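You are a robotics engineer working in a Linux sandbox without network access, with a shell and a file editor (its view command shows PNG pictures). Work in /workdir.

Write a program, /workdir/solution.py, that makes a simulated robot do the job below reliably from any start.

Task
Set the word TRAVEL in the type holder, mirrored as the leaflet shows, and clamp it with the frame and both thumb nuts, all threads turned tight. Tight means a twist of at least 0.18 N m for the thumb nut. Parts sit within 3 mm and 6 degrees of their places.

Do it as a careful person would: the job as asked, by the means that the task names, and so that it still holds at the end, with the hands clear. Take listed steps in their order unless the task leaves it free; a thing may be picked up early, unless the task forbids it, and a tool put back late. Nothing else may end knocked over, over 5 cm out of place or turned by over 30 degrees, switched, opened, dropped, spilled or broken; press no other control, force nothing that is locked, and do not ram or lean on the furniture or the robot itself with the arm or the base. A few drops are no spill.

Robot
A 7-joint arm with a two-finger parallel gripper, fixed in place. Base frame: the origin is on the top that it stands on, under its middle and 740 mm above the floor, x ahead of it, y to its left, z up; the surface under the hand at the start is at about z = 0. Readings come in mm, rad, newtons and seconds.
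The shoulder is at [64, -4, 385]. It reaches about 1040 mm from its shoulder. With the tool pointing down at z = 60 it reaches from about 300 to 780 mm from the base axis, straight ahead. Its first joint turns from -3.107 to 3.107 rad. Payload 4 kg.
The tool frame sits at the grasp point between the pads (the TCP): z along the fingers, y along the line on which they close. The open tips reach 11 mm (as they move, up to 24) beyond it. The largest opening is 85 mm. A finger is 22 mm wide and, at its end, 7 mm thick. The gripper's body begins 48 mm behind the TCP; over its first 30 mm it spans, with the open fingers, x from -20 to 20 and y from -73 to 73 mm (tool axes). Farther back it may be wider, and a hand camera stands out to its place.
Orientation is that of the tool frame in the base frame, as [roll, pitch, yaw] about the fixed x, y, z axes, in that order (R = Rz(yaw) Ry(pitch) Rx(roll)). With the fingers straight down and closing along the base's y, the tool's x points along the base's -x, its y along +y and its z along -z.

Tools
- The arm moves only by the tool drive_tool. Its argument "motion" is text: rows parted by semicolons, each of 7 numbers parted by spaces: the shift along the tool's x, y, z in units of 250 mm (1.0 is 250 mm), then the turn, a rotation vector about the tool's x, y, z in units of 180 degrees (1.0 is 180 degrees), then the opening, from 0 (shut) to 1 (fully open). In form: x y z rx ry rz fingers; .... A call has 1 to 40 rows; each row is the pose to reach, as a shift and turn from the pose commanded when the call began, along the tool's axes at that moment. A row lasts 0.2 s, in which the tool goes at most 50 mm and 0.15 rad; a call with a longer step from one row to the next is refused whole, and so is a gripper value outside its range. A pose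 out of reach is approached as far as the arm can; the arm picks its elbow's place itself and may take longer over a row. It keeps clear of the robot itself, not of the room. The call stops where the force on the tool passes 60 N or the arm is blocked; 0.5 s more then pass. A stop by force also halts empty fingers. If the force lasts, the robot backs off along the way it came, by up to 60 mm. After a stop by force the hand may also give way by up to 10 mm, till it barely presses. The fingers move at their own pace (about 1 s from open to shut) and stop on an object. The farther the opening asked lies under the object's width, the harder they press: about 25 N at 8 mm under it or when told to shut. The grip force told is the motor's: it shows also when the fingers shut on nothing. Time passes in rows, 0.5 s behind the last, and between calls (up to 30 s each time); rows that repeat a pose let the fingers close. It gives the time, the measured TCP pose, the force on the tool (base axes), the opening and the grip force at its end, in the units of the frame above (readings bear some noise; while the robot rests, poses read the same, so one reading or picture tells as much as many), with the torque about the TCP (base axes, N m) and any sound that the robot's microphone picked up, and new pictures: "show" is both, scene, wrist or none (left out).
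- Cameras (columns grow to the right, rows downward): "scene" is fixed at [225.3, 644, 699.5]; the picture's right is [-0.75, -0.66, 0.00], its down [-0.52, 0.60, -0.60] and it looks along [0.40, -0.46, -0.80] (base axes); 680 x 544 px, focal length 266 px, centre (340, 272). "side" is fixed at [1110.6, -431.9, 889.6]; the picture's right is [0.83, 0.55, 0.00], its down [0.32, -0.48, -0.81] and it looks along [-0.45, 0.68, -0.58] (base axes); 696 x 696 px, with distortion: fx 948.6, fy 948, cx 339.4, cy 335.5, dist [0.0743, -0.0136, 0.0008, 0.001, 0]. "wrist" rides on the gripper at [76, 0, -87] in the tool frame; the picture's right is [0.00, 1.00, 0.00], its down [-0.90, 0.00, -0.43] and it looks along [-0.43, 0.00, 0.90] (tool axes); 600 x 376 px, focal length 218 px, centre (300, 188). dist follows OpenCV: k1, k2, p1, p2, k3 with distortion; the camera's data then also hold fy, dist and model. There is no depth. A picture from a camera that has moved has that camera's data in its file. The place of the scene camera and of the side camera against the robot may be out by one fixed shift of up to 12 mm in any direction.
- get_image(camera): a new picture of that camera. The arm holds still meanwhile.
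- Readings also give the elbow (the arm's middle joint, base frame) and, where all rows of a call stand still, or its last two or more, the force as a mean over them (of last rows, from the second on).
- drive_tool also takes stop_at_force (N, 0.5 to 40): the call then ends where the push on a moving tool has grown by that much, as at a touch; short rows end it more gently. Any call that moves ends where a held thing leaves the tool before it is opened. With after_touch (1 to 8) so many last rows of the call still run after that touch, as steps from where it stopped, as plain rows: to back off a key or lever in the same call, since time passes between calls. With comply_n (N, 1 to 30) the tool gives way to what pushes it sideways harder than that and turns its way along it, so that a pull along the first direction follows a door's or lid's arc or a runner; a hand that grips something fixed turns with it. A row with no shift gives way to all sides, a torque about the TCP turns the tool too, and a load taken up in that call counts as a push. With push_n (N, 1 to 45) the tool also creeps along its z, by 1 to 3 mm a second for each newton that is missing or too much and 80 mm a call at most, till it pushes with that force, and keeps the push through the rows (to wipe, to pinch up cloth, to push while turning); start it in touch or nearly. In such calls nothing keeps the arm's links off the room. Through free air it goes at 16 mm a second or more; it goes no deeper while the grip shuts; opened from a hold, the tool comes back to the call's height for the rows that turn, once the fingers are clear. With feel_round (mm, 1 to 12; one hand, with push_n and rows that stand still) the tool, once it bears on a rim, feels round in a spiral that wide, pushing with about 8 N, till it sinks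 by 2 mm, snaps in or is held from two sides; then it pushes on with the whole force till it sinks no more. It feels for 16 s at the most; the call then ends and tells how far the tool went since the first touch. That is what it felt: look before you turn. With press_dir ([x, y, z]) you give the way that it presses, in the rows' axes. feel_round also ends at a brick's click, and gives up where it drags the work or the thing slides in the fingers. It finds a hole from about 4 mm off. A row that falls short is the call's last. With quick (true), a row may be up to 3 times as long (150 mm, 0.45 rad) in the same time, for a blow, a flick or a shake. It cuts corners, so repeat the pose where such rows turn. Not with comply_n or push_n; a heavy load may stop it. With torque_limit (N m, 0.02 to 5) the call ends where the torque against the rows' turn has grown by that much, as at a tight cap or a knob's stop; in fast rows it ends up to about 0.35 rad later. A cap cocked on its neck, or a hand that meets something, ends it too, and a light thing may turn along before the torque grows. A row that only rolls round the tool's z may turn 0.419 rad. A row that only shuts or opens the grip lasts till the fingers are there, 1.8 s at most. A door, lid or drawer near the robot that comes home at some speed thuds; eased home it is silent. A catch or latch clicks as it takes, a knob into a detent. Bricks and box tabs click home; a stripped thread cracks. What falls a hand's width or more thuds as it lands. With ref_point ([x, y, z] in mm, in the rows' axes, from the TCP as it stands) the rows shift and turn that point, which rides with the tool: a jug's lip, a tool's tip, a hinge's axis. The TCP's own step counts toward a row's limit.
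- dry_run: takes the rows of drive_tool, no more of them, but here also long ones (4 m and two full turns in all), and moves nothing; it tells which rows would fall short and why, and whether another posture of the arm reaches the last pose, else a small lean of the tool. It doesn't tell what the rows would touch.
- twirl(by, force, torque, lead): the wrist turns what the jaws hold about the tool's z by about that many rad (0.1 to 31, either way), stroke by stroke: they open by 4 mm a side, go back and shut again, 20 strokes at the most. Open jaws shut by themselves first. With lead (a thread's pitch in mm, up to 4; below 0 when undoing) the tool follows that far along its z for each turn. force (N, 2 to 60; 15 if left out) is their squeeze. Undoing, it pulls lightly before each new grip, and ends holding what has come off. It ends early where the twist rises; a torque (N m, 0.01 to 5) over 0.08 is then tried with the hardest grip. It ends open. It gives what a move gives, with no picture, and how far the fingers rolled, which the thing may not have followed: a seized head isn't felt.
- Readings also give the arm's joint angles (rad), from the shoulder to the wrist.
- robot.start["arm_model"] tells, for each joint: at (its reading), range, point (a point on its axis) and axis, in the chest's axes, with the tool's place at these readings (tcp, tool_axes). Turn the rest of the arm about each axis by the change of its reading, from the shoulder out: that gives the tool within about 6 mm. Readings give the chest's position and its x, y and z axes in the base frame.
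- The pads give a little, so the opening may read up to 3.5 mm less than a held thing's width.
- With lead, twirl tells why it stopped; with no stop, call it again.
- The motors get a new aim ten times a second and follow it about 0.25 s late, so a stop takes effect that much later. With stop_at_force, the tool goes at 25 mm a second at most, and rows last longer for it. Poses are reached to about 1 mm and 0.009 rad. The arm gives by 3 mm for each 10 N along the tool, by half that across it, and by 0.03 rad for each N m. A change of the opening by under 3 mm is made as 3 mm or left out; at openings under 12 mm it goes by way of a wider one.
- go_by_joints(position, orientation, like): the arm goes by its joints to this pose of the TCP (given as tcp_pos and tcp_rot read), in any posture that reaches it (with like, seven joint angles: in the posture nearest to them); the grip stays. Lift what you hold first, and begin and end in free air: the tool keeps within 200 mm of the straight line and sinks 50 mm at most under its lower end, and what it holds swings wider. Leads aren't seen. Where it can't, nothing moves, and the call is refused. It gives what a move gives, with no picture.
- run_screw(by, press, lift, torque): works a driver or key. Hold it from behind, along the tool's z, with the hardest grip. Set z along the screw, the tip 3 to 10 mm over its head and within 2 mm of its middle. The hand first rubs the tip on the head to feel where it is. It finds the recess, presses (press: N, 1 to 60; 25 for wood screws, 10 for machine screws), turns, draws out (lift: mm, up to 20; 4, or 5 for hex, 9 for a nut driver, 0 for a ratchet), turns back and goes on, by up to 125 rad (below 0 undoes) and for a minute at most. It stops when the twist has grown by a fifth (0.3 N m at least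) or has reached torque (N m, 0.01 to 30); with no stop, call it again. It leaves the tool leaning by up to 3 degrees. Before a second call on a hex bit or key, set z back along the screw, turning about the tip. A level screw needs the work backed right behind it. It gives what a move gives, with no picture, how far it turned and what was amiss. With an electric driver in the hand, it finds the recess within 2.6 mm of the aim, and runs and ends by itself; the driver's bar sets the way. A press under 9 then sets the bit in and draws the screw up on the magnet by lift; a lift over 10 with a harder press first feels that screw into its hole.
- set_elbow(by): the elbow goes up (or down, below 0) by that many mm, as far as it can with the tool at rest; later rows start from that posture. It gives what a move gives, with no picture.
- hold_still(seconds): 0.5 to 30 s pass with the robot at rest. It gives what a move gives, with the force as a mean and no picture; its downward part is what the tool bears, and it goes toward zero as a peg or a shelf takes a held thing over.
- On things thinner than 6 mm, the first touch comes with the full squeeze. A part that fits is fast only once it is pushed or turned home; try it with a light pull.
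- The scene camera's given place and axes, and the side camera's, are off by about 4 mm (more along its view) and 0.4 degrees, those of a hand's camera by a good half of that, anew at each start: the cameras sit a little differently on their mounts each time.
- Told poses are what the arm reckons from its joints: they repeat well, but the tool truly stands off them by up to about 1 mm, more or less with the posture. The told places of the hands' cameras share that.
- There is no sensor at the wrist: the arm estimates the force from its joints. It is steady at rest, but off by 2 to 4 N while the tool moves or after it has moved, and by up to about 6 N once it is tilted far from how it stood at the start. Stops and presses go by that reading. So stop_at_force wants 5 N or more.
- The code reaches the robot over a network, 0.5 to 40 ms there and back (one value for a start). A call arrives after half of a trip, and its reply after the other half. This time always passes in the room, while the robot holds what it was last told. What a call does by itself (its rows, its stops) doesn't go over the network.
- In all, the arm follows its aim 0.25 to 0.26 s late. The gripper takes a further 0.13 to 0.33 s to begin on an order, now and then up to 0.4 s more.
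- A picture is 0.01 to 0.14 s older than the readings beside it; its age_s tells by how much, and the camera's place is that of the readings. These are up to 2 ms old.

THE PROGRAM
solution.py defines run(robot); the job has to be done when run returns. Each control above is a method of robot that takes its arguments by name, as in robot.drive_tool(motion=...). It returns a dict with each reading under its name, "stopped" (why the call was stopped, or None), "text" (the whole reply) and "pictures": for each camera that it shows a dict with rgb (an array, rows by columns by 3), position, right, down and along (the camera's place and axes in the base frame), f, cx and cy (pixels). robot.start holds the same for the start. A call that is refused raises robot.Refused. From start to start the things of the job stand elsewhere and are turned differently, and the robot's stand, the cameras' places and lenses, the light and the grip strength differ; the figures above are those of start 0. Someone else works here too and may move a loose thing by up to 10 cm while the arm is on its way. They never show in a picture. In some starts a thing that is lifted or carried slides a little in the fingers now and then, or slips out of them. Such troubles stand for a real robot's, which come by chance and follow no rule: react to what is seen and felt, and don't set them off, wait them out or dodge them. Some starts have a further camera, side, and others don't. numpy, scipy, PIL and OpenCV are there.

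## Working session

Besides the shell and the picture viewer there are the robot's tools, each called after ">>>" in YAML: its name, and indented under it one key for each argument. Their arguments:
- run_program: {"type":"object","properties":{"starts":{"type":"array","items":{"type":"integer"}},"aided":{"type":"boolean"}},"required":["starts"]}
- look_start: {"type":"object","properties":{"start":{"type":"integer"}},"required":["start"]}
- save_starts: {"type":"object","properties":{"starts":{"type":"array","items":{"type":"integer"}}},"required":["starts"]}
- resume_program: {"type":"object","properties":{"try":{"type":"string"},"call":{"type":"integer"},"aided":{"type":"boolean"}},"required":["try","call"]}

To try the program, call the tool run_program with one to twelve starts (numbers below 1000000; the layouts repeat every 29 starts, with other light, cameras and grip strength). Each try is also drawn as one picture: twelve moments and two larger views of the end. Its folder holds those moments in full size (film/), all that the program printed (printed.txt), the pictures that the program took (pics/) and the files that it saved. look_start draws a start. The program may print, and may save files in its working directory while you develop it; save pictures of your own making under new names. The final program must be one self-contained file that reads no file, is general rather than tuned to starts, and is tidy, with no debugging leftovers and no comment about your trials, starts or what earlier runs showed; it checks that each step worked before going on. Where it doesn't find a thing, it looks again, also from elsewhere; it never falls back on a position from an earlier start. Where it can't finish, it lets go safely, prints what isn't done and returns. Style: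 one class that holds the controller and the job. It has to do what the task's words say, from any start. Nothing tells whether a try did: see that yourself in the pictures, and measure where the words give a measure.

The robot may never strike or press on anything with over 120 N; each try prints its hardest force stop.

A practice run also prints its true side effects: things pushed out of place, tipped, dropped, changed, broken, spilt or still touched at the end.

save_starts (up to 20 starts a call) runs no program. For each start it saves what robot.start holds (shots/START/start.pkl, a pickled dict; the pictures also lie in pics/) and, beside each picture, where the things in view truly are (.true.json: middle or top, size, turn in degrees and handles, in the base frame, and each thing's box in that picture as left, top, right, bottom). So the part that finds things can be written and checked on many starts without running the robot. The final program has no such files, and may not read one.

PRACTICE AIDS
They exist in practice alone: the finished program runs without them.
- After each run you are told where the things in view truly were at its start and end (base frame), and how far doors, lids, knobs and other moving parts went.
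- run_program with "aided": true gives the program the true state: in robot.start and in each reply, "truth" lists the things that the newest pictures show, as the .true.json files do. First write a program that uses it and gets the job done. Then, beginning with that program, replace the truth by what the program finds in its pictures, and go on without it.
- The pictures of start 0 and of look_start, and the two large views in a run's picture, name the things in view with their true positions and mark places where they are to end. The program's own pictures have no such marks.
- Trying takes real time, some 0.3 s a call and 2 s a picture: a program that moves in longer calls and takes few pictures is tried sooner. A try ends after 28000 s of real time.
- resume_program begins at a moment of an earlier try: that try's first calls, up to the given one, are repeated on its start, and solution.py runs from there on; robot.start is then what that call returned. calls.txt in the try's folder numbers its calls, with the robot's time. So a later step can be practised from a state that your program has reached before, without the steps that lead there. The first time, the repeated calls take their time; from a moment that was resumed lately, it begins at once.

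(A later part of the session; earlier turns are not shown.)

View /workdir/runs/003_start17/pics/000_side.png

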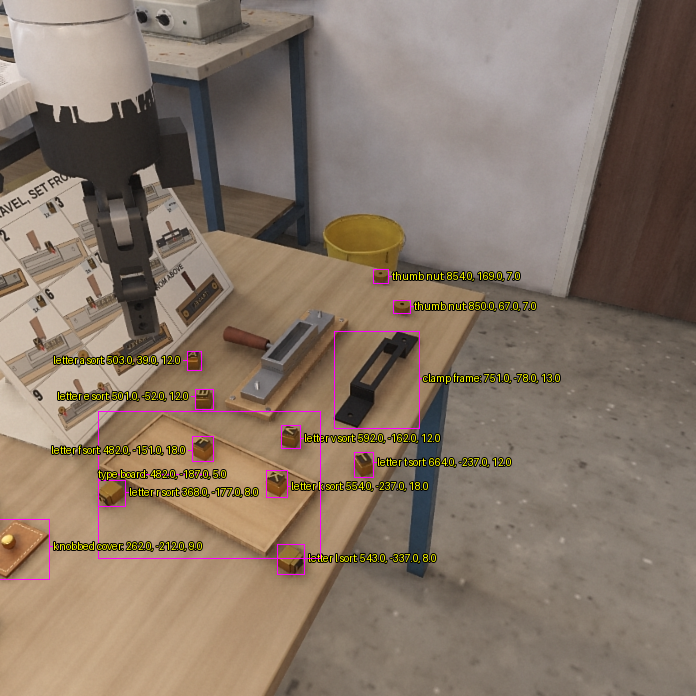

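```bash
cd /workdir; python -c "
import cv2,numpy as np,os
ss=sorted(int(x) for x in os.listdir('shots'))
ss=[s for s in ss if os.path.exists(f'shots/{s}/pics/000_side.png')]
for k in range(0,len(ss),6):
    ims=[]
    for s in ss[k:k+6]:
        im=cv2.imread(f'shots/{s}/pics/000_side.png'); cv2.putText(im,str(s),(10,30),0,1,(0,0,255),2); ims.append(im)
    while len(ims)<6: ims.append(ims[0]*0)
    cv2.imwrite(f'/tmp/m{k//6}.png',np.vstack([np.hstack(ims[:3]),np.hstack(ims[3:])]))
"
```

```text
(no output)
```

View /tmp/m0.png

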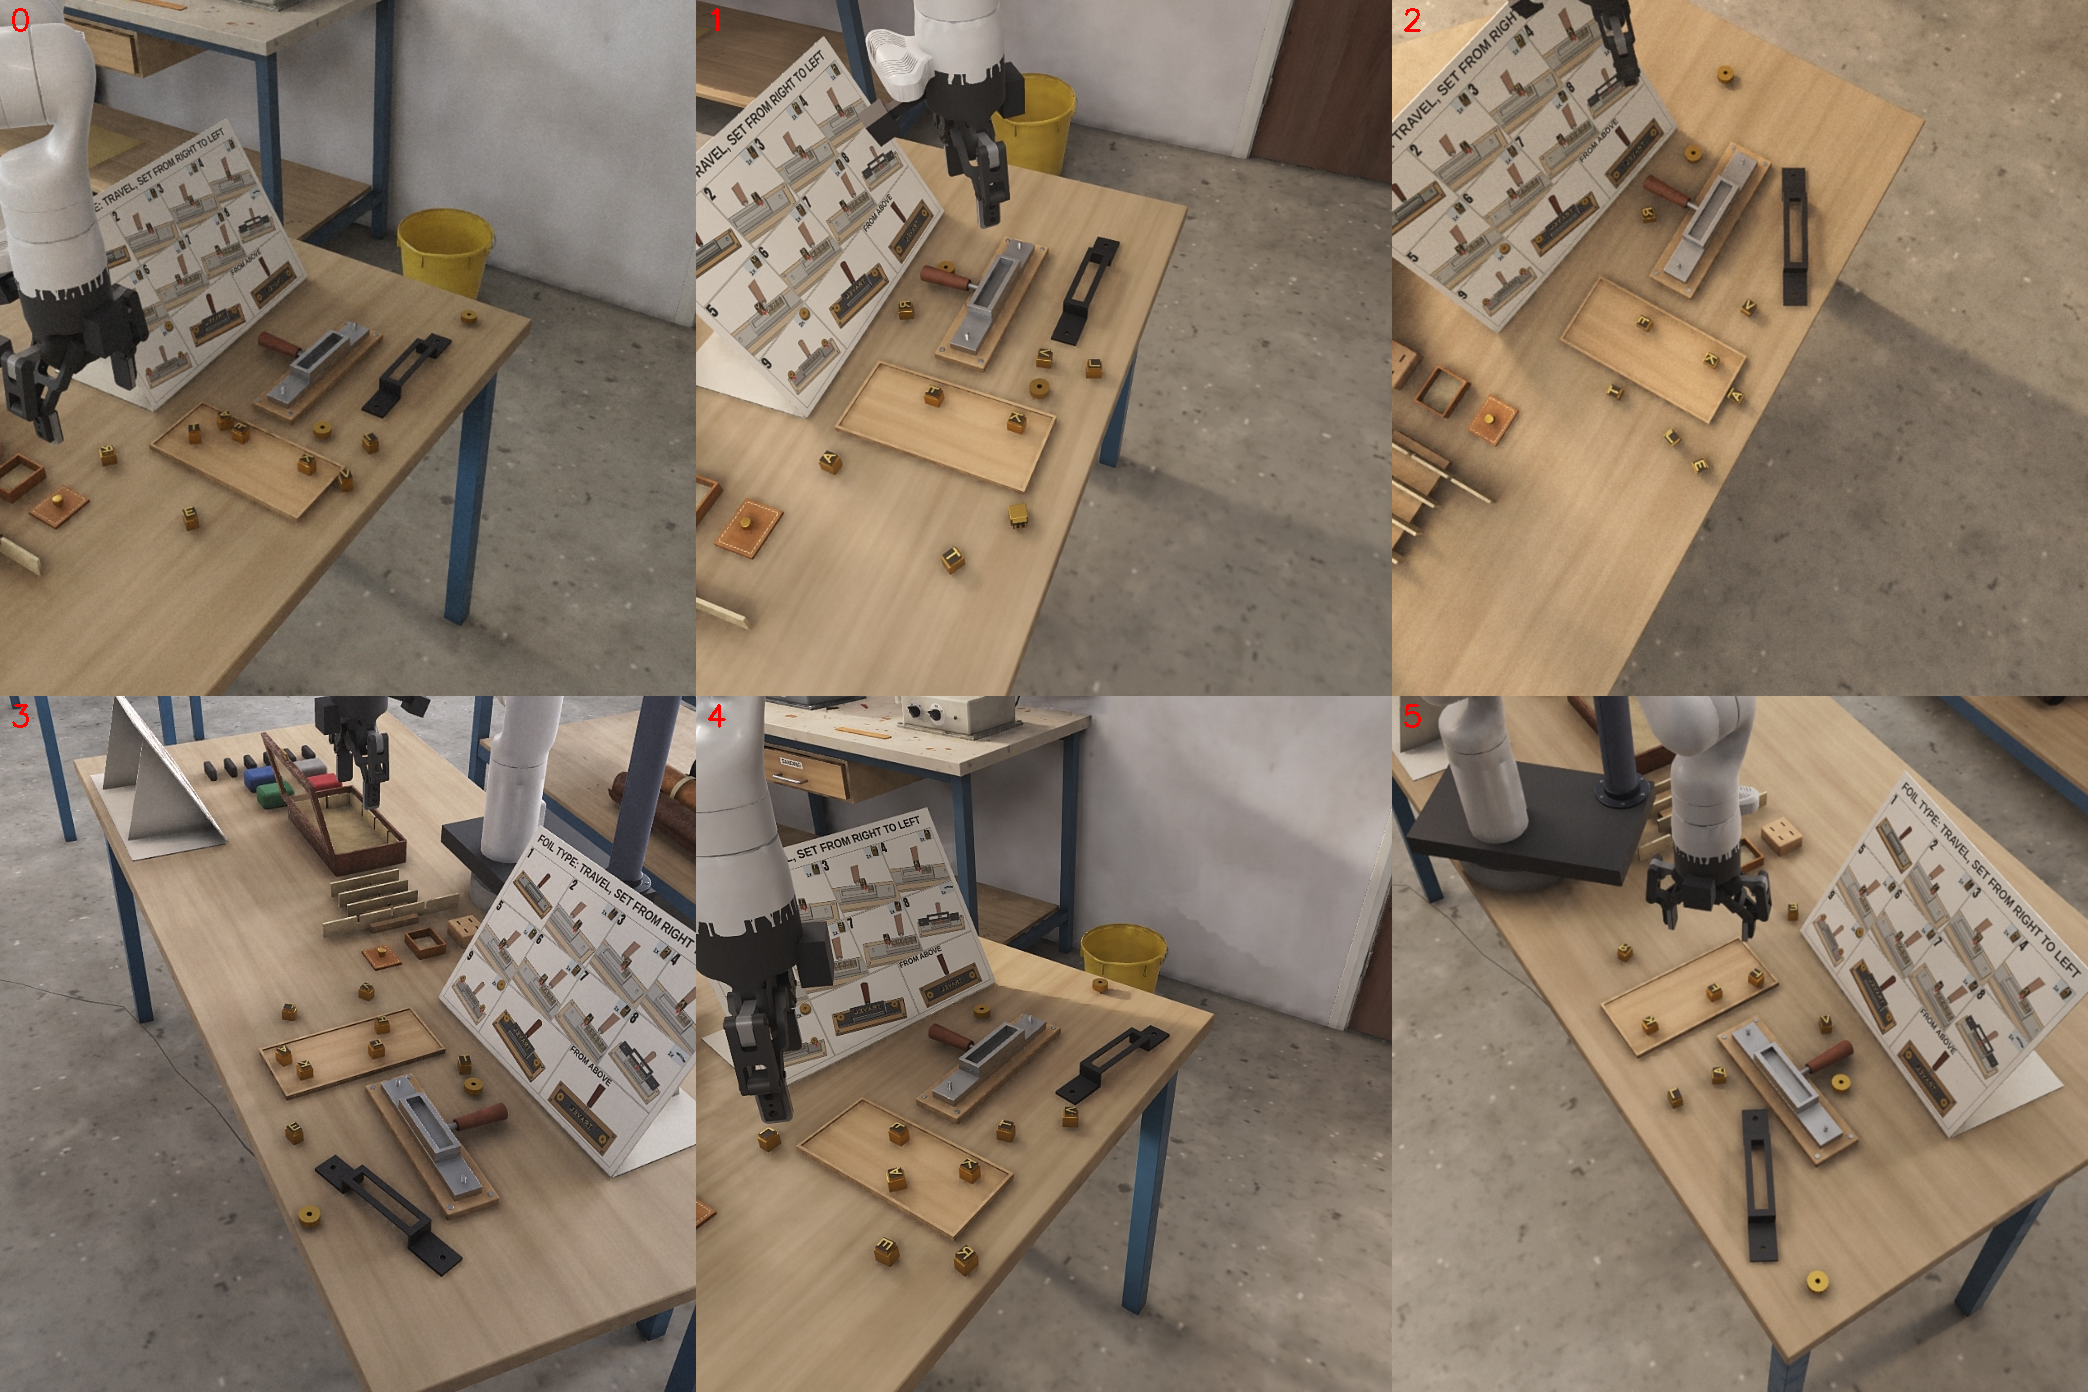

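```bash
cd /workdir; python -c "
import cv2,numpy as np,os
ims=[]
for s in [1,4,7,17,25,28]:
    im=cv2.imread(f'shots/{s}/pics/000_scene.png'); cv2.putText(im,str(s),(10,30),0,1,(0,0,255),2); ims.append(im)
cv2.imwrite(f'/tmp/a.png',np.vstack([np.hstack(ims[:3]),np.hstack(ims[3:])]))
ims=[]
for s in [1,4,7,17,5,21]:
    im=cv2.imread(f'shots/{s}/pics/000_wrist.png'); cv2.putText(im,str(s),(10,30),0,1,(0,0,255),2); ims.append(im)
cv2.imwrite(f'/tmp/b.png',np.vstack([np.hstack(ims[:3]),np.hstack(ims[3:])]))
"
```

```text
(no output)
```

View /tmp/a.png

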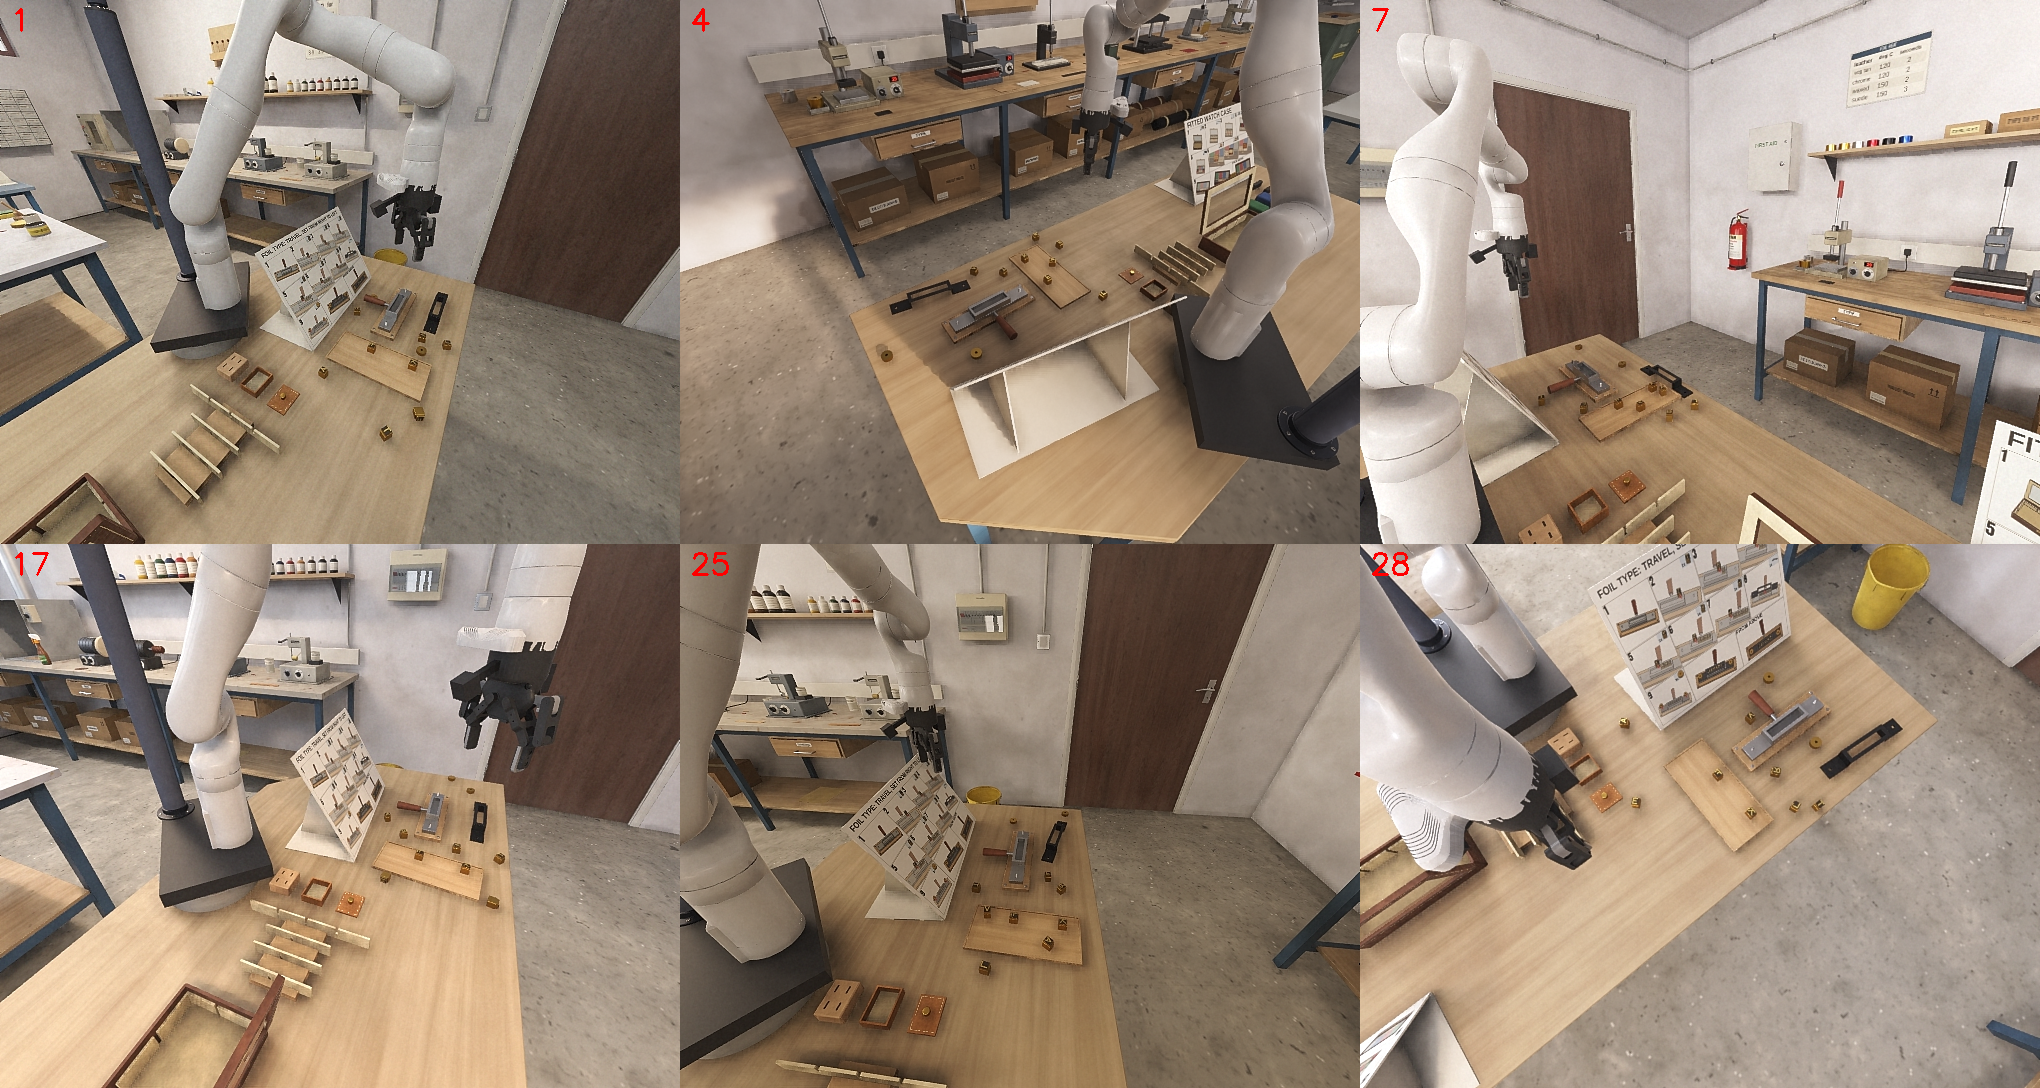

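View /tmp/b.png

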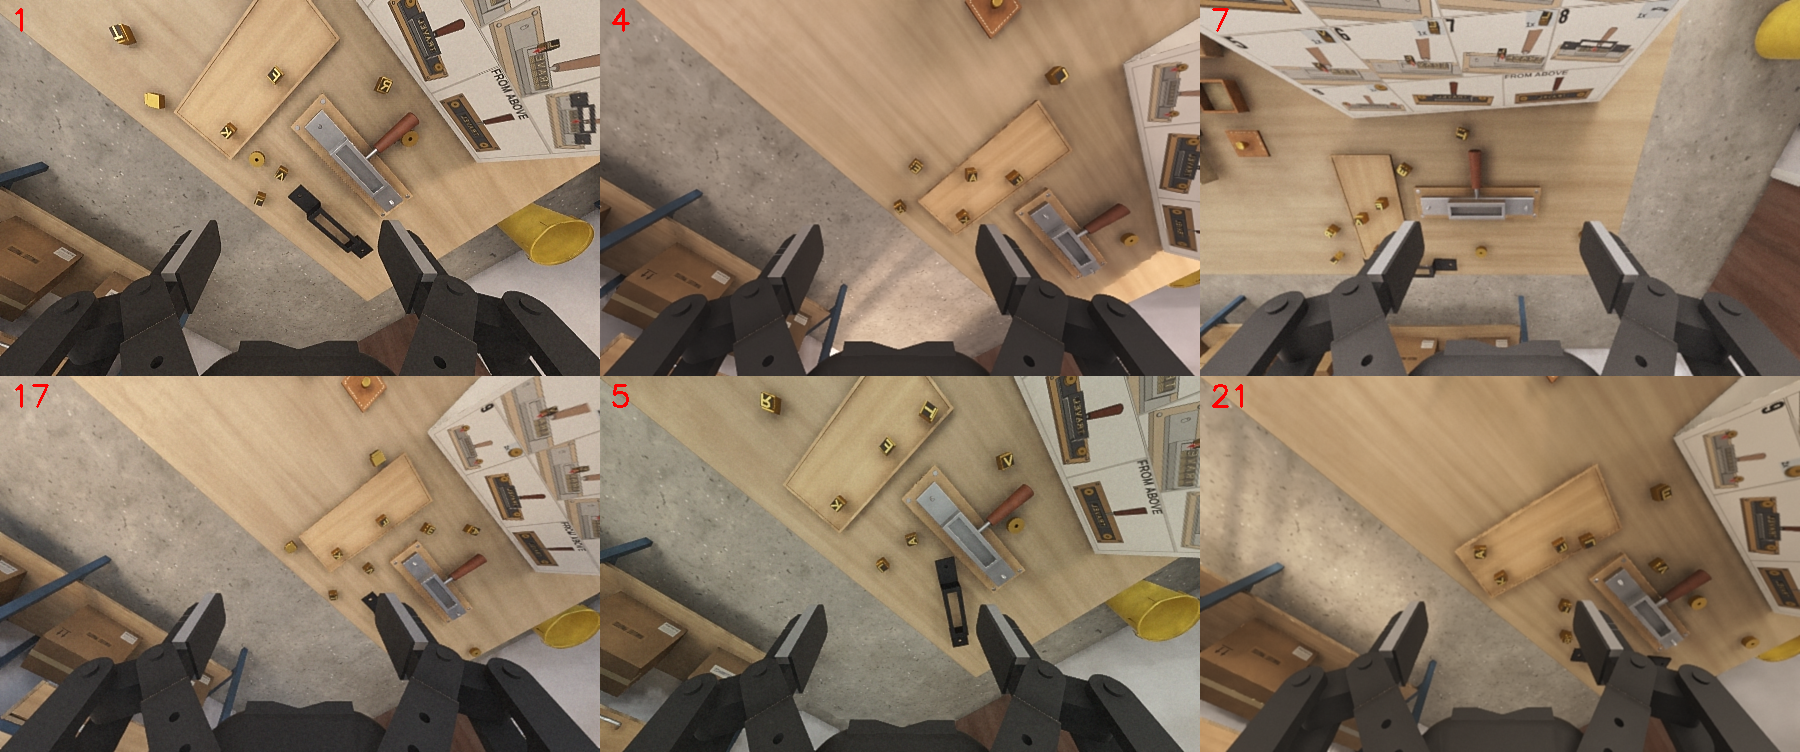

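```bash
mkdir -p /workdir/dev; cd /workdir
python - <<'E'
import pickle,numpy as np
d=pickle.load(open('shots/0/start.pkl','rb'))
p=d['pictures']['side']
def back(u,v,z):
    r=p['along']+p['right']*(u-p['cx'])/p['f']+p['down']*(v-p['cy'])/p['f']
    return p['position']+r*(z-p['position'][2])/r[2]
for uv in [(283.3,393.3),(354.3,329.3)]: print(back(*uv,20))
print(back(322,428,14))
m=d['arm_model']
P=np.array(m['point']); print(np.linalg.norm(np.diff(P,axis=0),axis=1), np.linalg.norm(P[5]-m['tcp']))
for s in [1,5,28]:
    d=pickle.load(open(f'shots/{s}/start.pkl','rb')); print(d['arm_model'], d['chest position'])
E
```

```text
[449.45715315 418.29320297  20.        ]
[447.95007445 611.2345088   20.        ]
[535.58285145 391.94078821  14.        ]
[128.41281089 210.48957219 210.50266032 208.59235365 105.86732263
 167.50038806] 309.5004038769578
{'at': [0.0651, 0.58661, 0.68801, 1.56451, -0.39846, 1.13464, -2.4302], 'range': [[-3.05433, 3.05433], [-2.19911, 2.19911], [-3.05433, 3.05433], [0.03491, 2.53073], [-3.05433, 3.05433], [-2.04204, 2.04204], [-3.05433, 3.05433]], 'point': [[60.0, 0.0, -128.3], [60.3, -5.4, 0.0], [177.0, -4.1, 175.2], [296.2, 8.6, 348.2], [442.4, -109.6, 257.9], [515.3, -172.1, 213.2], [515.5, -172.0, 45.8]], 'axis': [[0.0, 0.0, 1.0], [-0.0651, 0.9979, 0.0], [-0.5524, -0.036, -0.8328], [0.4774, 0.8053, -0.3515], [-0.6869, 0.5915, 0.4223], [0.6526, 0.7577, 0.0002], [-0.0003, 0.0, 1.0]], 'slides': [False, False, False, False, False, False, False], 'tcp': [515.5, -172.0, -96.3], 'tool_axes': [[-1.0, -0.0003, -0.0003], [-0.0003, 1.0, 0.0], [0.0003, 0.0, -1.0]]} [-0.0, -0.0, 384.8]
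{'at': [0.84753, 0.58626, -0.17139, 1.47986, 0.10716, 1.08472, 2.1005], 'range': [[-3.05433, 3.05433], [-2.19911, 2.19911], [-3.05433, 3.05433], [0.03491, 2.53073], [-3.05433, 3.05433], [-2.04204, 2.04204], [-3.05433, 3.05433]], 'point': [[60.0, 0.0, -128.3], [64.0, -3.6, 0.0], [145.8, 79.5, 175.3], [217.6, 170.2, 351.1], [305.4, 332.7, 254.4], [352.6, 413.6, 204.9], [352.5, 413.7, 37.4]], 'axis': [[0.0, 0.0, 1.0], [-0.7497, 0.6618, 0.0], [-0.3662, -0.4148, -0.833], [-0.8327, 0.5456, 0.0944], [-0.4469, -0.7629, 0.4672], [-0.8629, 0.5054, -0.0001], [-0.0001, 0.0001, 1.0]], 'slides': [False, False, False, False, False, False, False], 'tcp': [352.5, 413.7, -104.6], 'tool_axes': [[-1.0, 0.0002, -0.0001], [0.0002, 1.0, -0.0001], [0.0001, -0.0001, -1.0]]} [0.1, 0.1, 384.8]
{'at': [-1.664, 0.46705, 0.10908, 1.60675, -0.05568, 1.07198, -1.35455], 'range': [[-3.05433, 3.05433], [-2.19911, 2.19911], [-3.05433, 3.05433], [0.03491, 2.53073], [-3.05433, 3.05433], [-2.04204, 2.04204], [-3.05433, 3.05433]], 'point': [[60.0, 0.0, -128.3], [54.6, 0.5, 0.0], [39.5, -93.2, 187.9], [36.9, -188.7, 375.4], [3.7, -368.6, 275.2], [-16.2, -459.4, 224.4], [-16.0, -459.2, 57.0]], 'axis': [[0.0, 0.0, 1.0], [0.9957, -0.093, 0.0], [0.0419, 0.4483, -0.8929], [0.9807, -0.1893, -0.0491], [0.1894, 0.857, 0.4793], [0.9765, -0.2157, -0.0002], [0.0, -0.001, 1.0]], 'slides': [False, False, False, False, False, False, False], 'tcp': [-16.0, -459.1, -85.1], 'tool_axes': [[-1.0, 0.0012, 0.0], [0.0012, 1.0, 0.001], [0.0, 0.001, -1.0]]} [-0.1, -0.0, 384.9]
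```

```bash
cd /workdir; cat > dev/base.py <<'E'
import pickle, time
import numpy as np
from scipy.spatial.transform import Rotation as Rot

def rpy(r): return Rot.from_euler('xyz', r).as_matrix()
def down(yaw, lean=0.0):
    """tool x points along yaw (deg); lean>0 tips fingers toward tool -x"""
    a=np.radians(yaw); c,s=np.cos(a),np.sin(a)
    R=np.array([[c,s,0],[s,-c,0],[0,0,-1.]])
    return R@Rot.from_rotvec([0,-np.radians(lean),0]).as_matrix()

class Arm:
    def __init__(s, robot):
        s.r=robot; s.last=robot.start; s.grip=min(1,s.last['gripper_width']/85); s.n=0; s.log=[]
    @property
    def p(s): return np.array(s.last['tcp_pos'])
    @property
    def R(s): return rpy(s.last['tcp_rot'])
    @property
    def q(s): return np.array(s.last['joint angles'])
    def say(s,tag=''):
        l=s.last; print(tag,'t',l['t'],l['tcp_pos'],l['tcp_rot'],'F',l['wrist_force'],'M',l['moment'],'w',l['gripper_width'],l['gripper_force'],'q',l['joint angles'],'stop',l['stopped'])
    def rows(s,rows,**kw):
        txt='; '.join(' '.join(f'{v:.5f}' for v in r) for r in rows)
        s.last=s.r.drive_tool(motion=txt,**kw); return s.last
    def go(s,p,R=None,w=None,step=40,ang=0.13,hold=1,turn=None,**kw):
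        if R is None: R=s.R
        if w is not None: s.grip=min(1,w/85)
        R0=s.R; d=R0.T@(np.array(p,float)-s.p); rv=Rot.from_matrix(R0.T@R).as_rotvec()
        n=int(max(1,np.ceil(np.linalg.norm(d)/step),np.ceil(np.linalg.norm(rv)/ang)))
        rows=[[*(d*k/n/250),*(rv*k/n/np.pi),s.grip] for k in range(1,n+1)]
        rows+= [rows[-1]]*hold
        return s.rows(rows,**kw)
    def snap(s,tag,cams=('wrist',)):
        for c in cams:
            r=s.r.get_image(camera=c); r['tag']=tag; s.log.append(r); s.last=r
        s.say(tag)
    def save(s,name='log.pkl'):
        pickle.dump([{k:v for k,v in r.items()} for r in s.log],open(name,'wb'))
E
cat > dev/e1.py <<'E'
def run(robot):
    a=Arm(robot)
    T={}
    for t in robot.start['truth']['things'] if isinstance(robot.start['truth'],dict) else robot.start['truth']:
        T.setdefault(t['name'],[]).append(t)
    print({k:[(t['centre'],t['yaw']) for t in v] for k,v in T.items()})
    H=np.array([576,-59,0.]); u=np.array([.707,.707,0]); n=np.array([.707,-.707,0])
    a.go(H+[0,0,200],down(180)); a.snap('h200',('wrist','side'))
    print(a.last['text'])
    for yaw in (135,180,225,270,315):
        for z in (150,85):
            R=down(yaw)
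            a.go(H+[0,0,z]-R[:,0]*25,R); a.snap(f'h{z}_{yaw}')
    a.go(H+[0,0,150],down(225))
    for k in (-1,1):
      for yaw in (225,135):
        R=down(yaw)
        a.go(H+[0,0,75]+k*u*80-R[:,0]*25,R); a.snap(f'stud{k}_{yaw}')
    a.go(H+[0,0,150],down(180))
    for name,v in T.items():
        if 'sort' in name or 'nut' in name or 'frame' in name:
            for t in v:
                c=np.array(t['centre']); c[2]=0
                R=down(180)
                a.go(c+[0,0,70]-R[:,0]*40,R); a.snap(name)
    a.go([560,-100,200],down(180))
    a.go([500,-20,250],down(135,-30)); a.snap('leaflet')
    a.go([530,-50,150],down(315,0)); a.snap('leaflet2')
    a.go([500,-20,130],down(315,25)); a.snap('leaflet3')
    a.save()
E
cat dev/base.py dev/e1.py > solution.py
```

```text
(no output)
```

```bash
cd /workdir; cat > dev/e1.py <<'E'
def run(robot):
    a=Arm(robot)
    T={}
    for t in robot.start['truth']['things'] if isinstance(robot.start['truth'],dict) else robot.start['truth']:
        T.setdefault(t['name'],[]).append(t)
    print({k:[(t['centre'],t['yaw']) for t in v] for k,v in T.items()})
    H=np.array([576,-59,0.]); u=np.array([.707,.707,0]); n=np.array([.707,-.707,0])
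    a.go(H+[0,0,200],down(225)); a.snap('h200',('wrist','side'))
    print(a.last['text'])
    for yaw in (225,270,315,0,45,110):
        for z in (150,85):
            R=down(yaw)
            a.go(H+[0,0,z]-R[:,0]*25,R); a.snap(f'h{z}_{yaw}')
    a.go(H+[0,0,150],down(45))
    for k in (-1,1):
      for yaw in (45,315,225,315):
        R=down(yaw)
        a.go(H+[0,0,75]+k*u*80-R[:,0]*25,R); a.snap(f'stud{k}_{yaw}')
    a.go(H+[0,0,150],down(0))
    for name,v in T.items():
        if 'sort' in name or 'nut' in name or 'frame' in name:
            for t in v:
                c=np.array(t['centre']); c[2]=0
                R=down(0)
                a.go(c+[0,0,65]-R[:,0]*40,R); a.snap(name)
    a.go([560,-100,200],down(0))
    a.go([530,-50,200],down(315,10)); a.snap('leaflet2')
    a.go([490,-10,130],down(315,25)); a.snap('leaflet3')
    a.go([540,60,60],down(315,25)); a.snap('leaflet4')
    a.save()
E
cat dev/base.py dev/e1.py > solution.py
```

```text
(no output)
```

>>> run_program:
  starts: [1]
  aided: true

```text
start 1: the program crashed; ended at 2 s after 3 calls; force stops 0; side effects: none; picture: runs/004_start1/film.png
truly, at the start (base frame, mm): letter t sort middle [382.0, -415.0, 12.0], turned -76.0 degrees; letter r sort middle [445.0, -47.0, 12.0], turned 71.0 degrees; letter a sort middle [291.0, -244.0, 12.0], turned 40.0 degrees; letter v sort middle [586.0, -205.0, 12.0], turned -123.0 degrees; letter e sort middle [466.0, -397.0, 8.0], turned 76.0 degrees; letter l sort middle [638.0, -247.0, 12.0], turned -114.0 degrees; clamp frame middle [702.0, -104.0, 13.0], turned 46.0 degrees; thumb nut middle [560.0, -246.0, 7.0], turned 75.0 degrees; thumb nut middle [525.0, 9.0, 7.0], turned 114.0 degrees; letter f sort middle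 [432.0, -207.0, 18.0], turned 45.0 degrees; letter k sort middle [511.0, -286.0, 18.0], turned 45.0 degrees; type board middle [435.0, -244.0, 5.0], turned 45.0 degrees; leaflet middle [354.0, 53.0, 133.0], turned 47.0 degrees; knobbed cover middle [191.0, -283.0, 9.0], turned -135.0 degrees
truly, at the end (base frame, mm): letter t sort middle [382.0, -415.0, 12.0], turned -76.0 degrees; letter r sort middle [445.0, -47.0, 12.0], turned 71.0 degrees; letter a sort middle [291.0, -244.0, 12.0], turned 40.0 degrees; letter v sort middle [586.0, -205.0, 12.0], turned -123.0 degrees; letter e sort middle [466.0, -397.0, 8.0], turned 76.0 degrees; letter l sort middle [638.0, -247.0, 12.0], turned -114.0 degrees; clamp frame middle [702.0, -104.0, 13.0], turned 46.0 degrees; thumb nut middle [560.0, -246.0, 7.0], turned 75.0 degrees; thumb nut middle [525.0, 9.0, 7.0], turned 114.0 degrees; leaflet middle [354.0, 53.0, 133.0], turned 47.0 degrees; letter f sort middle [432.0, -207.0, 18.0], turned 45.0 degrees; letter k sort middle [511.0, -286.0, 18.0], turned 45.0 degrees; type board middle [435.0, -244.0, 5.0], turned 45.0 degrees
{'letter t sort': [([382.0, -415.0, 12.0], -76.0)], 'letter r sort': [([445.0, -47.0, 12.0], 71.0)], 'letter a sort': [([291.0, -244.0, 12.0], 40.0)], 'letter v sort': [([586.0, -205.0, 12.0], -123.0)], 'letter e sort': [([466.0, -397.0, 8.0], 76.0)], 'letter l sort': [([638.0, -247.0, 12.0], -114.0)], 'clamp frame': [([702.0, -104.0, 13.0], 46.0)], 'thumb nut': [([560.0, -246.0, 7.0], 75.0), ([525.0, 9.0, 7.0], 114.0)], 'letter f sort': [([432.0, -207.0, 18.0], 45.0)], 'letter k sort': [([511.0, -286.0, 18.0], 45.0)], 'type board': [([435.0, -244.0, 5.0], 45.0)], 'leaflet': [([354.0, 53.0, 133.0], 47.0)], 'knobbed cover': [([191.0, -283.0,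 9.0], -135.0)]}
Traceback (most recent call last):
  File "solution.py", line 47, in run
    a.go(H+[0,0,200],down(225)); a.snap('h200',('wrist','side'))
                                 ~~~~~~^^^^^^^^^^^^^^^^^^^^^^^^^
  File "solution.py", line 37, in snap
    s.say(tag)
    ~~~~~^^^^^
  File "solution.py", line 22, in say
    l=s.last; print(tag,'t',l['t'],l['tcp_pos'],l['tcp_rot'],'F',l['wrist_force'],'M',l['moment'],'w',l['gripper_width'],l['gripper_force'],'q',l['joint angles'],'stop',l['stopped'])
                            ~^^^^^
KeyError: 't'
```

```bash
cd /workdir; sed -i "s/r=s.r.get_image(camera=c); r\['tag'\]=tag; s.log.append(r); s.last=r/r=s.r.get_image(camera=c); print(list(r)) if not s.log else 0; r={**s.last,**r}; r['tag']=tag; s.log.append(r)/" dev/base.py; cat dev/base.py dev/e1.py > solution.py; ls runs/004_start1 runs/004_start1/*; cat runs/004_start1/calls.txt
```

```text
runs/004_start1/calls.txt
runs/004_start1/film.png
runs/004_start1/printed.txt
runs/004_start1/solution.py

runs/004_start1:
calls.txt
film
film.png
pics
printed.txt
solution.py

runs/004_start1/film:
00_0s.png
01_0s.png
02_0s.png
03_0s.png
04_0s.png
05_0s.png
06_2s.png
07_2s.png
08_2s.png
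09_2s.png
10_2s.png
11_2s.png

runs/004_start1/pics:
000_scene.json
000_scene.png
000_side.json
000_side.png
000_wrist.json
000_wrist.png
002_wrist.json
002_wrist.png
003_side.json
003_side.png
1 2.2 s drive_tool
2 2.2 s get_image
3 2.2 s get_image
```

>>> run_program:
  starts: [1]
  aided: true

```text
start 1: the program ran to its end; ended at 81 s after 74 calls; force stops 0; side effects: none; picture: runs/005_start1/film.png
truly, at the start (base frame, mm): letter t sort middle [382.0, -415.0, 12.0], turned -76.0 degrees; letter r sort middle [445.0, -47.0, 12.0], turned 71.0 degrees; letter a sort middle [291.0, -244.0, 12.0], turned 40.0 degrees; letter v sort middle [586.0, -205.0, 12.0], turned -123.0 degrees; letter e sort middle [466.0, -397.0, 8.0], turned 76.0 degrees; letter l sort middle [638.0, -247.0, 12.0], turned -114.0 degrees; clamp frame middle [702.0, -104.0, 13.0], turned 46.0 degrees; thumb nut middle [560.0, -246.0, 7.0], turned 75.0 degrees; thumb nut middle [525.0, 9.0, 7.0], turned 114.0 degrees; letter f sort middle [432.0, -207.0, 18.0], turned 45.0 degrees; letter k sort middle [511.0, -286.0, 18.0], turned 45.0 degrees; type board middle [435.0, -244.0, 5.0], turned 45.0 degrees; leaflet middle [354.0, 53.0, 133.0], turned 47.0 degrees; knobbed cover middle [191.0, -283.0, 9.0], turned -135.0 degrees
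truly, at the end (base frame, mm): letter t sort middle [382.0, -415.0, 12.0], turned -76.0 degrees; letter r sort middle [445.0, -47.0, 12.0], turned 71.0 degrees; letter a sort middle [291.0, -244.0, 12.0], turned 40.0 degrees; letter v sort middle [586.0, -205.0, 12.0], turned -123.0 degrees; letter e sort middle [466.0, -397.0, 8.0], turned 76.0 degrees; letter l sort middle [638.0, -247.0, 12.0], turned -114.0 degrees; clamp frame middle [702.0, -104.0, 13.0], turned 46.0 degrees; thumb nut middle [560.0, -246.0, 7.0], turned 75.0 degrees; thumb nut middle [525.0, 9.0, 7.0], turned 114.0 degrees; leaflet middle [353.0, 56.0, 133.0], turned 47.0 degrees; letter f sort middle [432.0, -207.0, 18.0], turned 45.0 degrees; type board middle [435.0, -244.0, 5.0], turned 45.0 degrees; letter k sort middle [511.0, -286.0, 18.0], turned 45.0 degrees
p None
letter t sort t 53.9 [341.5, -414.2, 64.5] [-3.141, 0.004, 0.0] F [-0.4, 1.2, 0.7] M [0.07, -0.1, 0.02] w 85.0 0.0 q [-1.141, 0.944, -0.269, 1.656, 0.398, 0.597, 0.646] stop None
letter r sort t 56.6 [406.2, -46.9, 65.1] [3.142, 0.003, 0.0] F [0.2, -2.6, 0.9] M [0.37, -0.14, 0.1] w 85.0 0.1 q [-0.173, 0.78, -0.047, 2.187, 0.19, 0.18, -0.047] stop None
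letter a sort t 58.7 [249.4, -244.1, 64.4] [3.14, -0.007, 0.0] F [0.5, 1.7, -0.7] M [-0.28, 0.19, 0.09] w 85.0 0.0 q [-0.955, 0.768, -0.047, 2.323, 0.55, 0.054, 0.37] stop None
letter v sort t 61.1 [547.2, -205.3, 64.6] [3.141, 0.002, -0.002] F [-2.1, 0.8, 0.0] M [-0.23, -0.42, 0.22] w 85.0 0.0 q [-0.541, 0.976, -0.239, 1.548, 0.328, 0.658, 0.141] stop None
letter e sort t 63.0 [425.2, -397.3, 64.4] [3.141, 0.0, -0.002] F [-1.0, 1.2, 0.5] M [-0.18, -0.25, 0.11] w 85.0 0.1 q [-1.002, 1.0, -0.298, 1.504, 0.394, 0.698, 0.524] stop None
letter l sort t 65.1 [598.1, -245.9, 65.6] [3.141, 0.002, -0.002] F [0.2, -0.9, -0.5] M [0.1, 0.02, 0.23] w 85.0 0.1 q [-0.562, 1.077, -0.262, 1.278, 0.316, 0.829, 0.216] stop None
clamp frame t 66.8 [661.3, -104.4, 65.5] [3.141, 0.0, 0.003] F [-1.4, 1.1, 0.8] M [-0.13, -0.49, 0.16] w 85.0 0.1 q [-0.297, 1.108, -0.26, 1.189, 0.304, 0.88, -0.014] stop None
thumb nut t 68.7 [520.0, -246.6, 64.4] [3.141, 0.0, 0.003] F [0.7, 1.4, -1.7] M [-0.13, -0.09, 0.17] w 85.0 0.1 q [-0.648, 0.969, -0.257, 1.578, 0.356, 0.641, 0.215] stop None
thumb nut t 70.9 [485.5, 9.1, 65.9] [3.14, 0.0, -0.005] F [0.8, 0.7, -0.1] M [-0.01, 0.2, 0.14] w 85.0 0.1 q [-0.07, 0.84, -0.127, 1.932, 0.26, 0.384, -0.264] stop None
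letter f sort t 72.8 [392.8, -207.1, 63.4] [-3.138, -0.002, 0.004] F [-0.4, 0.3, -0.3] M [0.07, 0.01, 0.05] w 85.0 0.1 q [-0.707, 0.827, -0.202, 2.044, 0.482, 0.314, 0.11] stop None
letter k sort t 74.1 [471.4, -285.7, 64.8] [-3.138, -0.002, 0.004] F [-0.5, 0.9, 0.5] M [-0.18, -0.12, 0.1] w 85.0 0.0 q [-0.798, 0.949, -0.302, 1.655, 0.431, 0.606, 0.26] stop None
leaflet2 t 78.4 [530.3, -49.8, 199.4] [3.135, 0.178, -0.785] F [-0.3, -1.1, 0.0] M [0.2, -0.23, 0.25] w 85.0 0.0 q [-0.295, 0.726, -0.206, 1.541, 0.038, 1.031, -0.677] stop None
leaflet3 t 79.7 [489.8, -10.0, 129.8] [-3.141, 0.433, -0.785] F [-0.2, 1.2, 0.4] M [-0.25, 0.06, 0.14] w 85.0 0.0 q [-0.346, 0.913, -0.258, 1.538, -0.056, 1.061, -0.6] stop None
leaflet4 t 81.1 [539.5, 60.5, 59.6] [3.138, 0.435, -0.785] F [-0.5, 1.1, -0.1] M [0.07, -0.15, 0.15] w 85.0 0.0 q [-0.187, 1.105, -0.246, 1.358, -0.08, 1.021, -0.693] stop None
```

View /workdir/runs/005_start1/film.png

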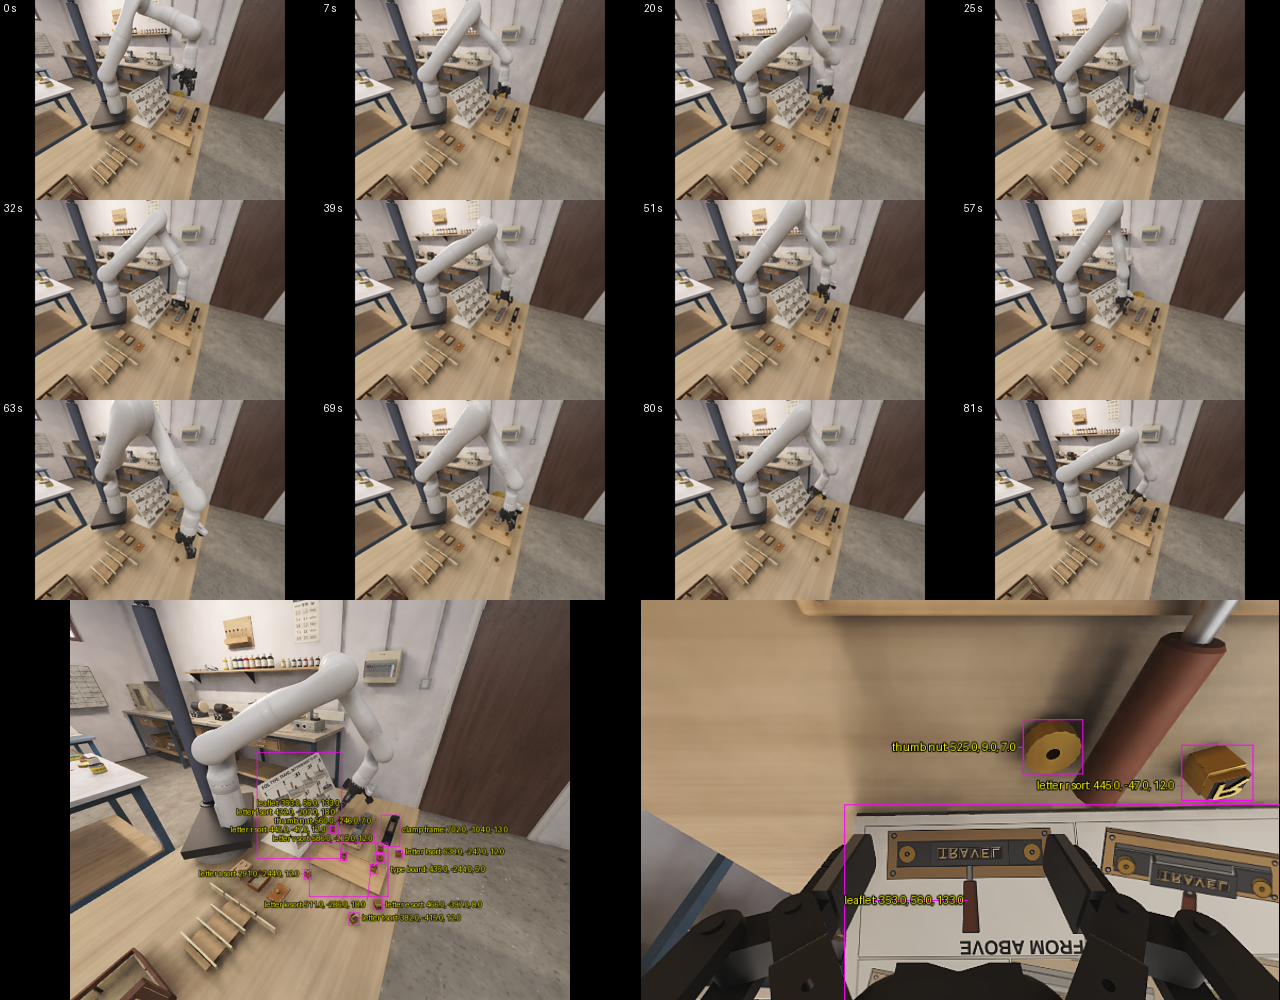

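```bash
cd /workdir; ls runs/005_start1; sed -n 2,30p runs/005_start1/printed.txt | cut -c1-200; python - <<'E'
import pickle,cv2,numpy as np
L=pickle.load(open('runs/005_start1/log.pkl','rb'))
print([(i,r['tag']) for i,r in enumerate(L)])
E
```

```text
calls.txt
film
film.png
log.pkl
pics
printed.txt
solution.py
['stopped', 'text', 'taken', 'truth', 'pictures']
h200 t 2.1 [575.7, -58.5, 199.9] [-3.14, -0.001, -2.356] F [-1.1, -0.2, -0.9] M [0.12, -0.4, 0.03] w 85.0 0.1 q [0.145, 0.73, 0.431, 1.55, -0.349, 0.939, -1.96] stop None
t: 2.1
tcp_pos: [575.7, -58.5, 199.9]
tcp_rot: [-3.14, -0.001, -2.356]
wrist_force: [-1.1, -0.2, -0.9]
moment: [0.12, -0.4, 0.03]
gripper_width: 85.0
gripper_force: 0.1
joint angles: [0.145, 0.73, 0.431, 1.55, -0.349, 0.939, -1.96]
elbow: [340.9, 35.1, 696.9]
joints allow a turn about the tool's z of: [1.571, -6.109]
chest position: [-0.0, -0.0, 384.8]
chest axes: [[1.0, 0.0, 0.0], [0.0, 1.0, 0.0], [0.0, 0.0, 1.0]]
h150_225 t 3.3 [593.7, -41.4, 149.3] [-3.14, -0.003, -2.356] F [-0.8, 0.1, -0.4] M [-0.03, -0.11, 0.29] w 85.0 0.0 q [0.157, 0.838, 0.405, 1.52, -0.391, 0.866, -1.974] stop None
h85_225 t 4.5 [594.2, -41.2, 85.5] [3.14, 0.007, -2.358] F [-0.2, 0.4, 0.0] M [-0.15, -0.14, 0.19] w 85.0 0.0 q [0.126, 0.944, 0.358, 1.543, -0.447, 0.735, -1.927] stop None
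h150_270 t 6.6 [575.5, -33.9, 150.7] [3.141, 0.0, -1.569] F [0.0, 0.8, -1.4] M [-0.08, -0.11, 0.0] w 85.0 0.0 q [0.054, 0.782, 0.201, 1.588, -0.197, 0.791, -1.34] stop None
h85_270 t 7.7 [576.0, -34.5, 84.5] [3.141, 0.0, -1.571] F [-0.9, 0.6, 0.1] M [0.07, -0.19, 0.15] w 85.0 0.1 q [0.028, 0.902, 0.161, 1.606, -0.208, 0.651, -1.333] stop None
h150_315 t 9.9 [558.5, -41.3, 150.2] [3.14, 0.0, -0.787] F [0.2, 0.2, -0.7] M [-0.14, -0.04, 0.01] w 85.0 0.0 q [-0.103, 0.756, -0.03, 1.644, 0.033, 0.744, -0.731] stop None
h85_315 t 11.0 [558.3, -41.3, 84.6] [3.138, 0.0, -0.789] F [-0.3, 0.0, 0.5] M [0.05, -0.09, 0.08] w 85.0 0.0 q [-0.096, 0.878, -0.019, 1.665, 0.03, 0.6, -0.73] stop None
h150_0 t 13.2 [551.2, -59.4, 150.5] [-3.141, -0.005, 0.004] F [-1.2, 0.8, -1.9] M [-0.14, -0.34, 0.0] w 85.0 0.0 q [-0.295, 0.766, -0.274, 1.663, 0.279, 0.745, -0.108] stop None
h85_0 t 14.3 [550.2, -58.2, 84.5] [-3.138, 0.003, 0.003] F [-0.4, -0.2, 0.6] M [-0.04, -0.2, 0.2] w 85.0 0.0 q [-0.265, 0.888, -0.227, 1.682, 0.307, 0.609, -0.133] stop None
h150_45 t 16.4 [558.8, -77.5, 149.8] [3.14, 0.0, 0.784] F [-0.7, 1.1, -0.2] M [-0.25, -0.15, -0.02] w 85.0 0.0 q [-0.443, 0.826, -0.476, 1.618, 0.482, 0.817, 0.546] stop None
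h85_45 t 17.6 [558.3, -76.0, 84.8] [3.141, 0.0, 0.782] F [-0.3, -0.1, 0.1] M [0.07, 0.01, 0.2] w 85.0 0.0 q [-0.401, 0.934, -0.408, 1.642, 0.534, 0.679, 0.501] stop None
h150_110 t 20.1 [584.5, -82.2, 150.3] [3.141, 0.0, 1.92] F [-1.7, 0.9, -1.0] M [-0.07, -0.23, 0.07] w 85.0 0.2 q [-0.571, 0.958, -0.761, 1.506, 0.745, 0.984, 1.517] stop None
h85_110 t 21.2 [584.3, -82.6, 85.2] [3.141, 0.0, 1.92] F [0.6, 0.0, -1.1] M [0.13, -0.08, 0.13] w 85.0 0.1 q [-0.538, 1.054, -0.686, 1.529, 0.812, 0.862, 1.47] stop None
stud-1_45 t 25.3 [501.2, -133.0, 74.5] [3.14, 0.004, 0.787] F [-0.1, 1.5, 0.2] M [-0.23, -0.02, -0.08] w 85.0 0.1 q [-0.545, 0.899, -0.387, 1.803, 0.599, 0.56, 0.559] stop None
stud-1_315 t 28.6 [502.6, -98.6, 75.0] [-3.138, 0.0, -0.786] F [0.2, 1.1, -0.1] M [-0.07, 0.01, -0.03] w 85.0 0.1 q [-0.237, 0.84, -0.019, 1.84, 0.026, 0.461, -0.585] stop None
stud-1_225 t 32.0 [536.7, -97.7, 75.0] [3.141, 0.0, -2.355] F [-1.4, 0.1, -1.3] M [-0.12, -0.23, 0.06] w 85.0 0.1 q [0.033, 0.902, 0.375, 1.731, -0.525, 0.609, -1.705] stop None
[(0, 'h200'), (1, 'h200'), (2, 'h150_225'), (3, 'h85_225'), (4, 'h150_270'), (5, 'h85_270'), (6, 'h150_315'), (7, 'h85_315'), (8, 'h150_0'), (9, 'h85_0'), (10, 'h150_45'), (11, 'h85_45'), (12, 'h150_110'), (13, 'h85_110'), (14, 'stud-1_45'), (15, 'stud-1_315'), (16, 'stud-1_225'), (17, 'stud-1_315'), (18, 'stud1_45'), (19, 'stud1_315'), (20, 'stud1_225'), (21, 'stud1_315'), (22, 'letter t sort'), (23, 'letter r sort'), (24, 'letter a sort'), (25, 'letter v sort'), (26, 'letter e sort'), (27, 'letter l sort'), (28, 'clamp frame'), (29, 'thumb nut'), (30, 'thumb nut'), (31, 'letter f sort'), (32, 'letter k sort'), (33, 'leaflet2'), (34, 'leaflet3'), (35, 'leaflet4')]
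```

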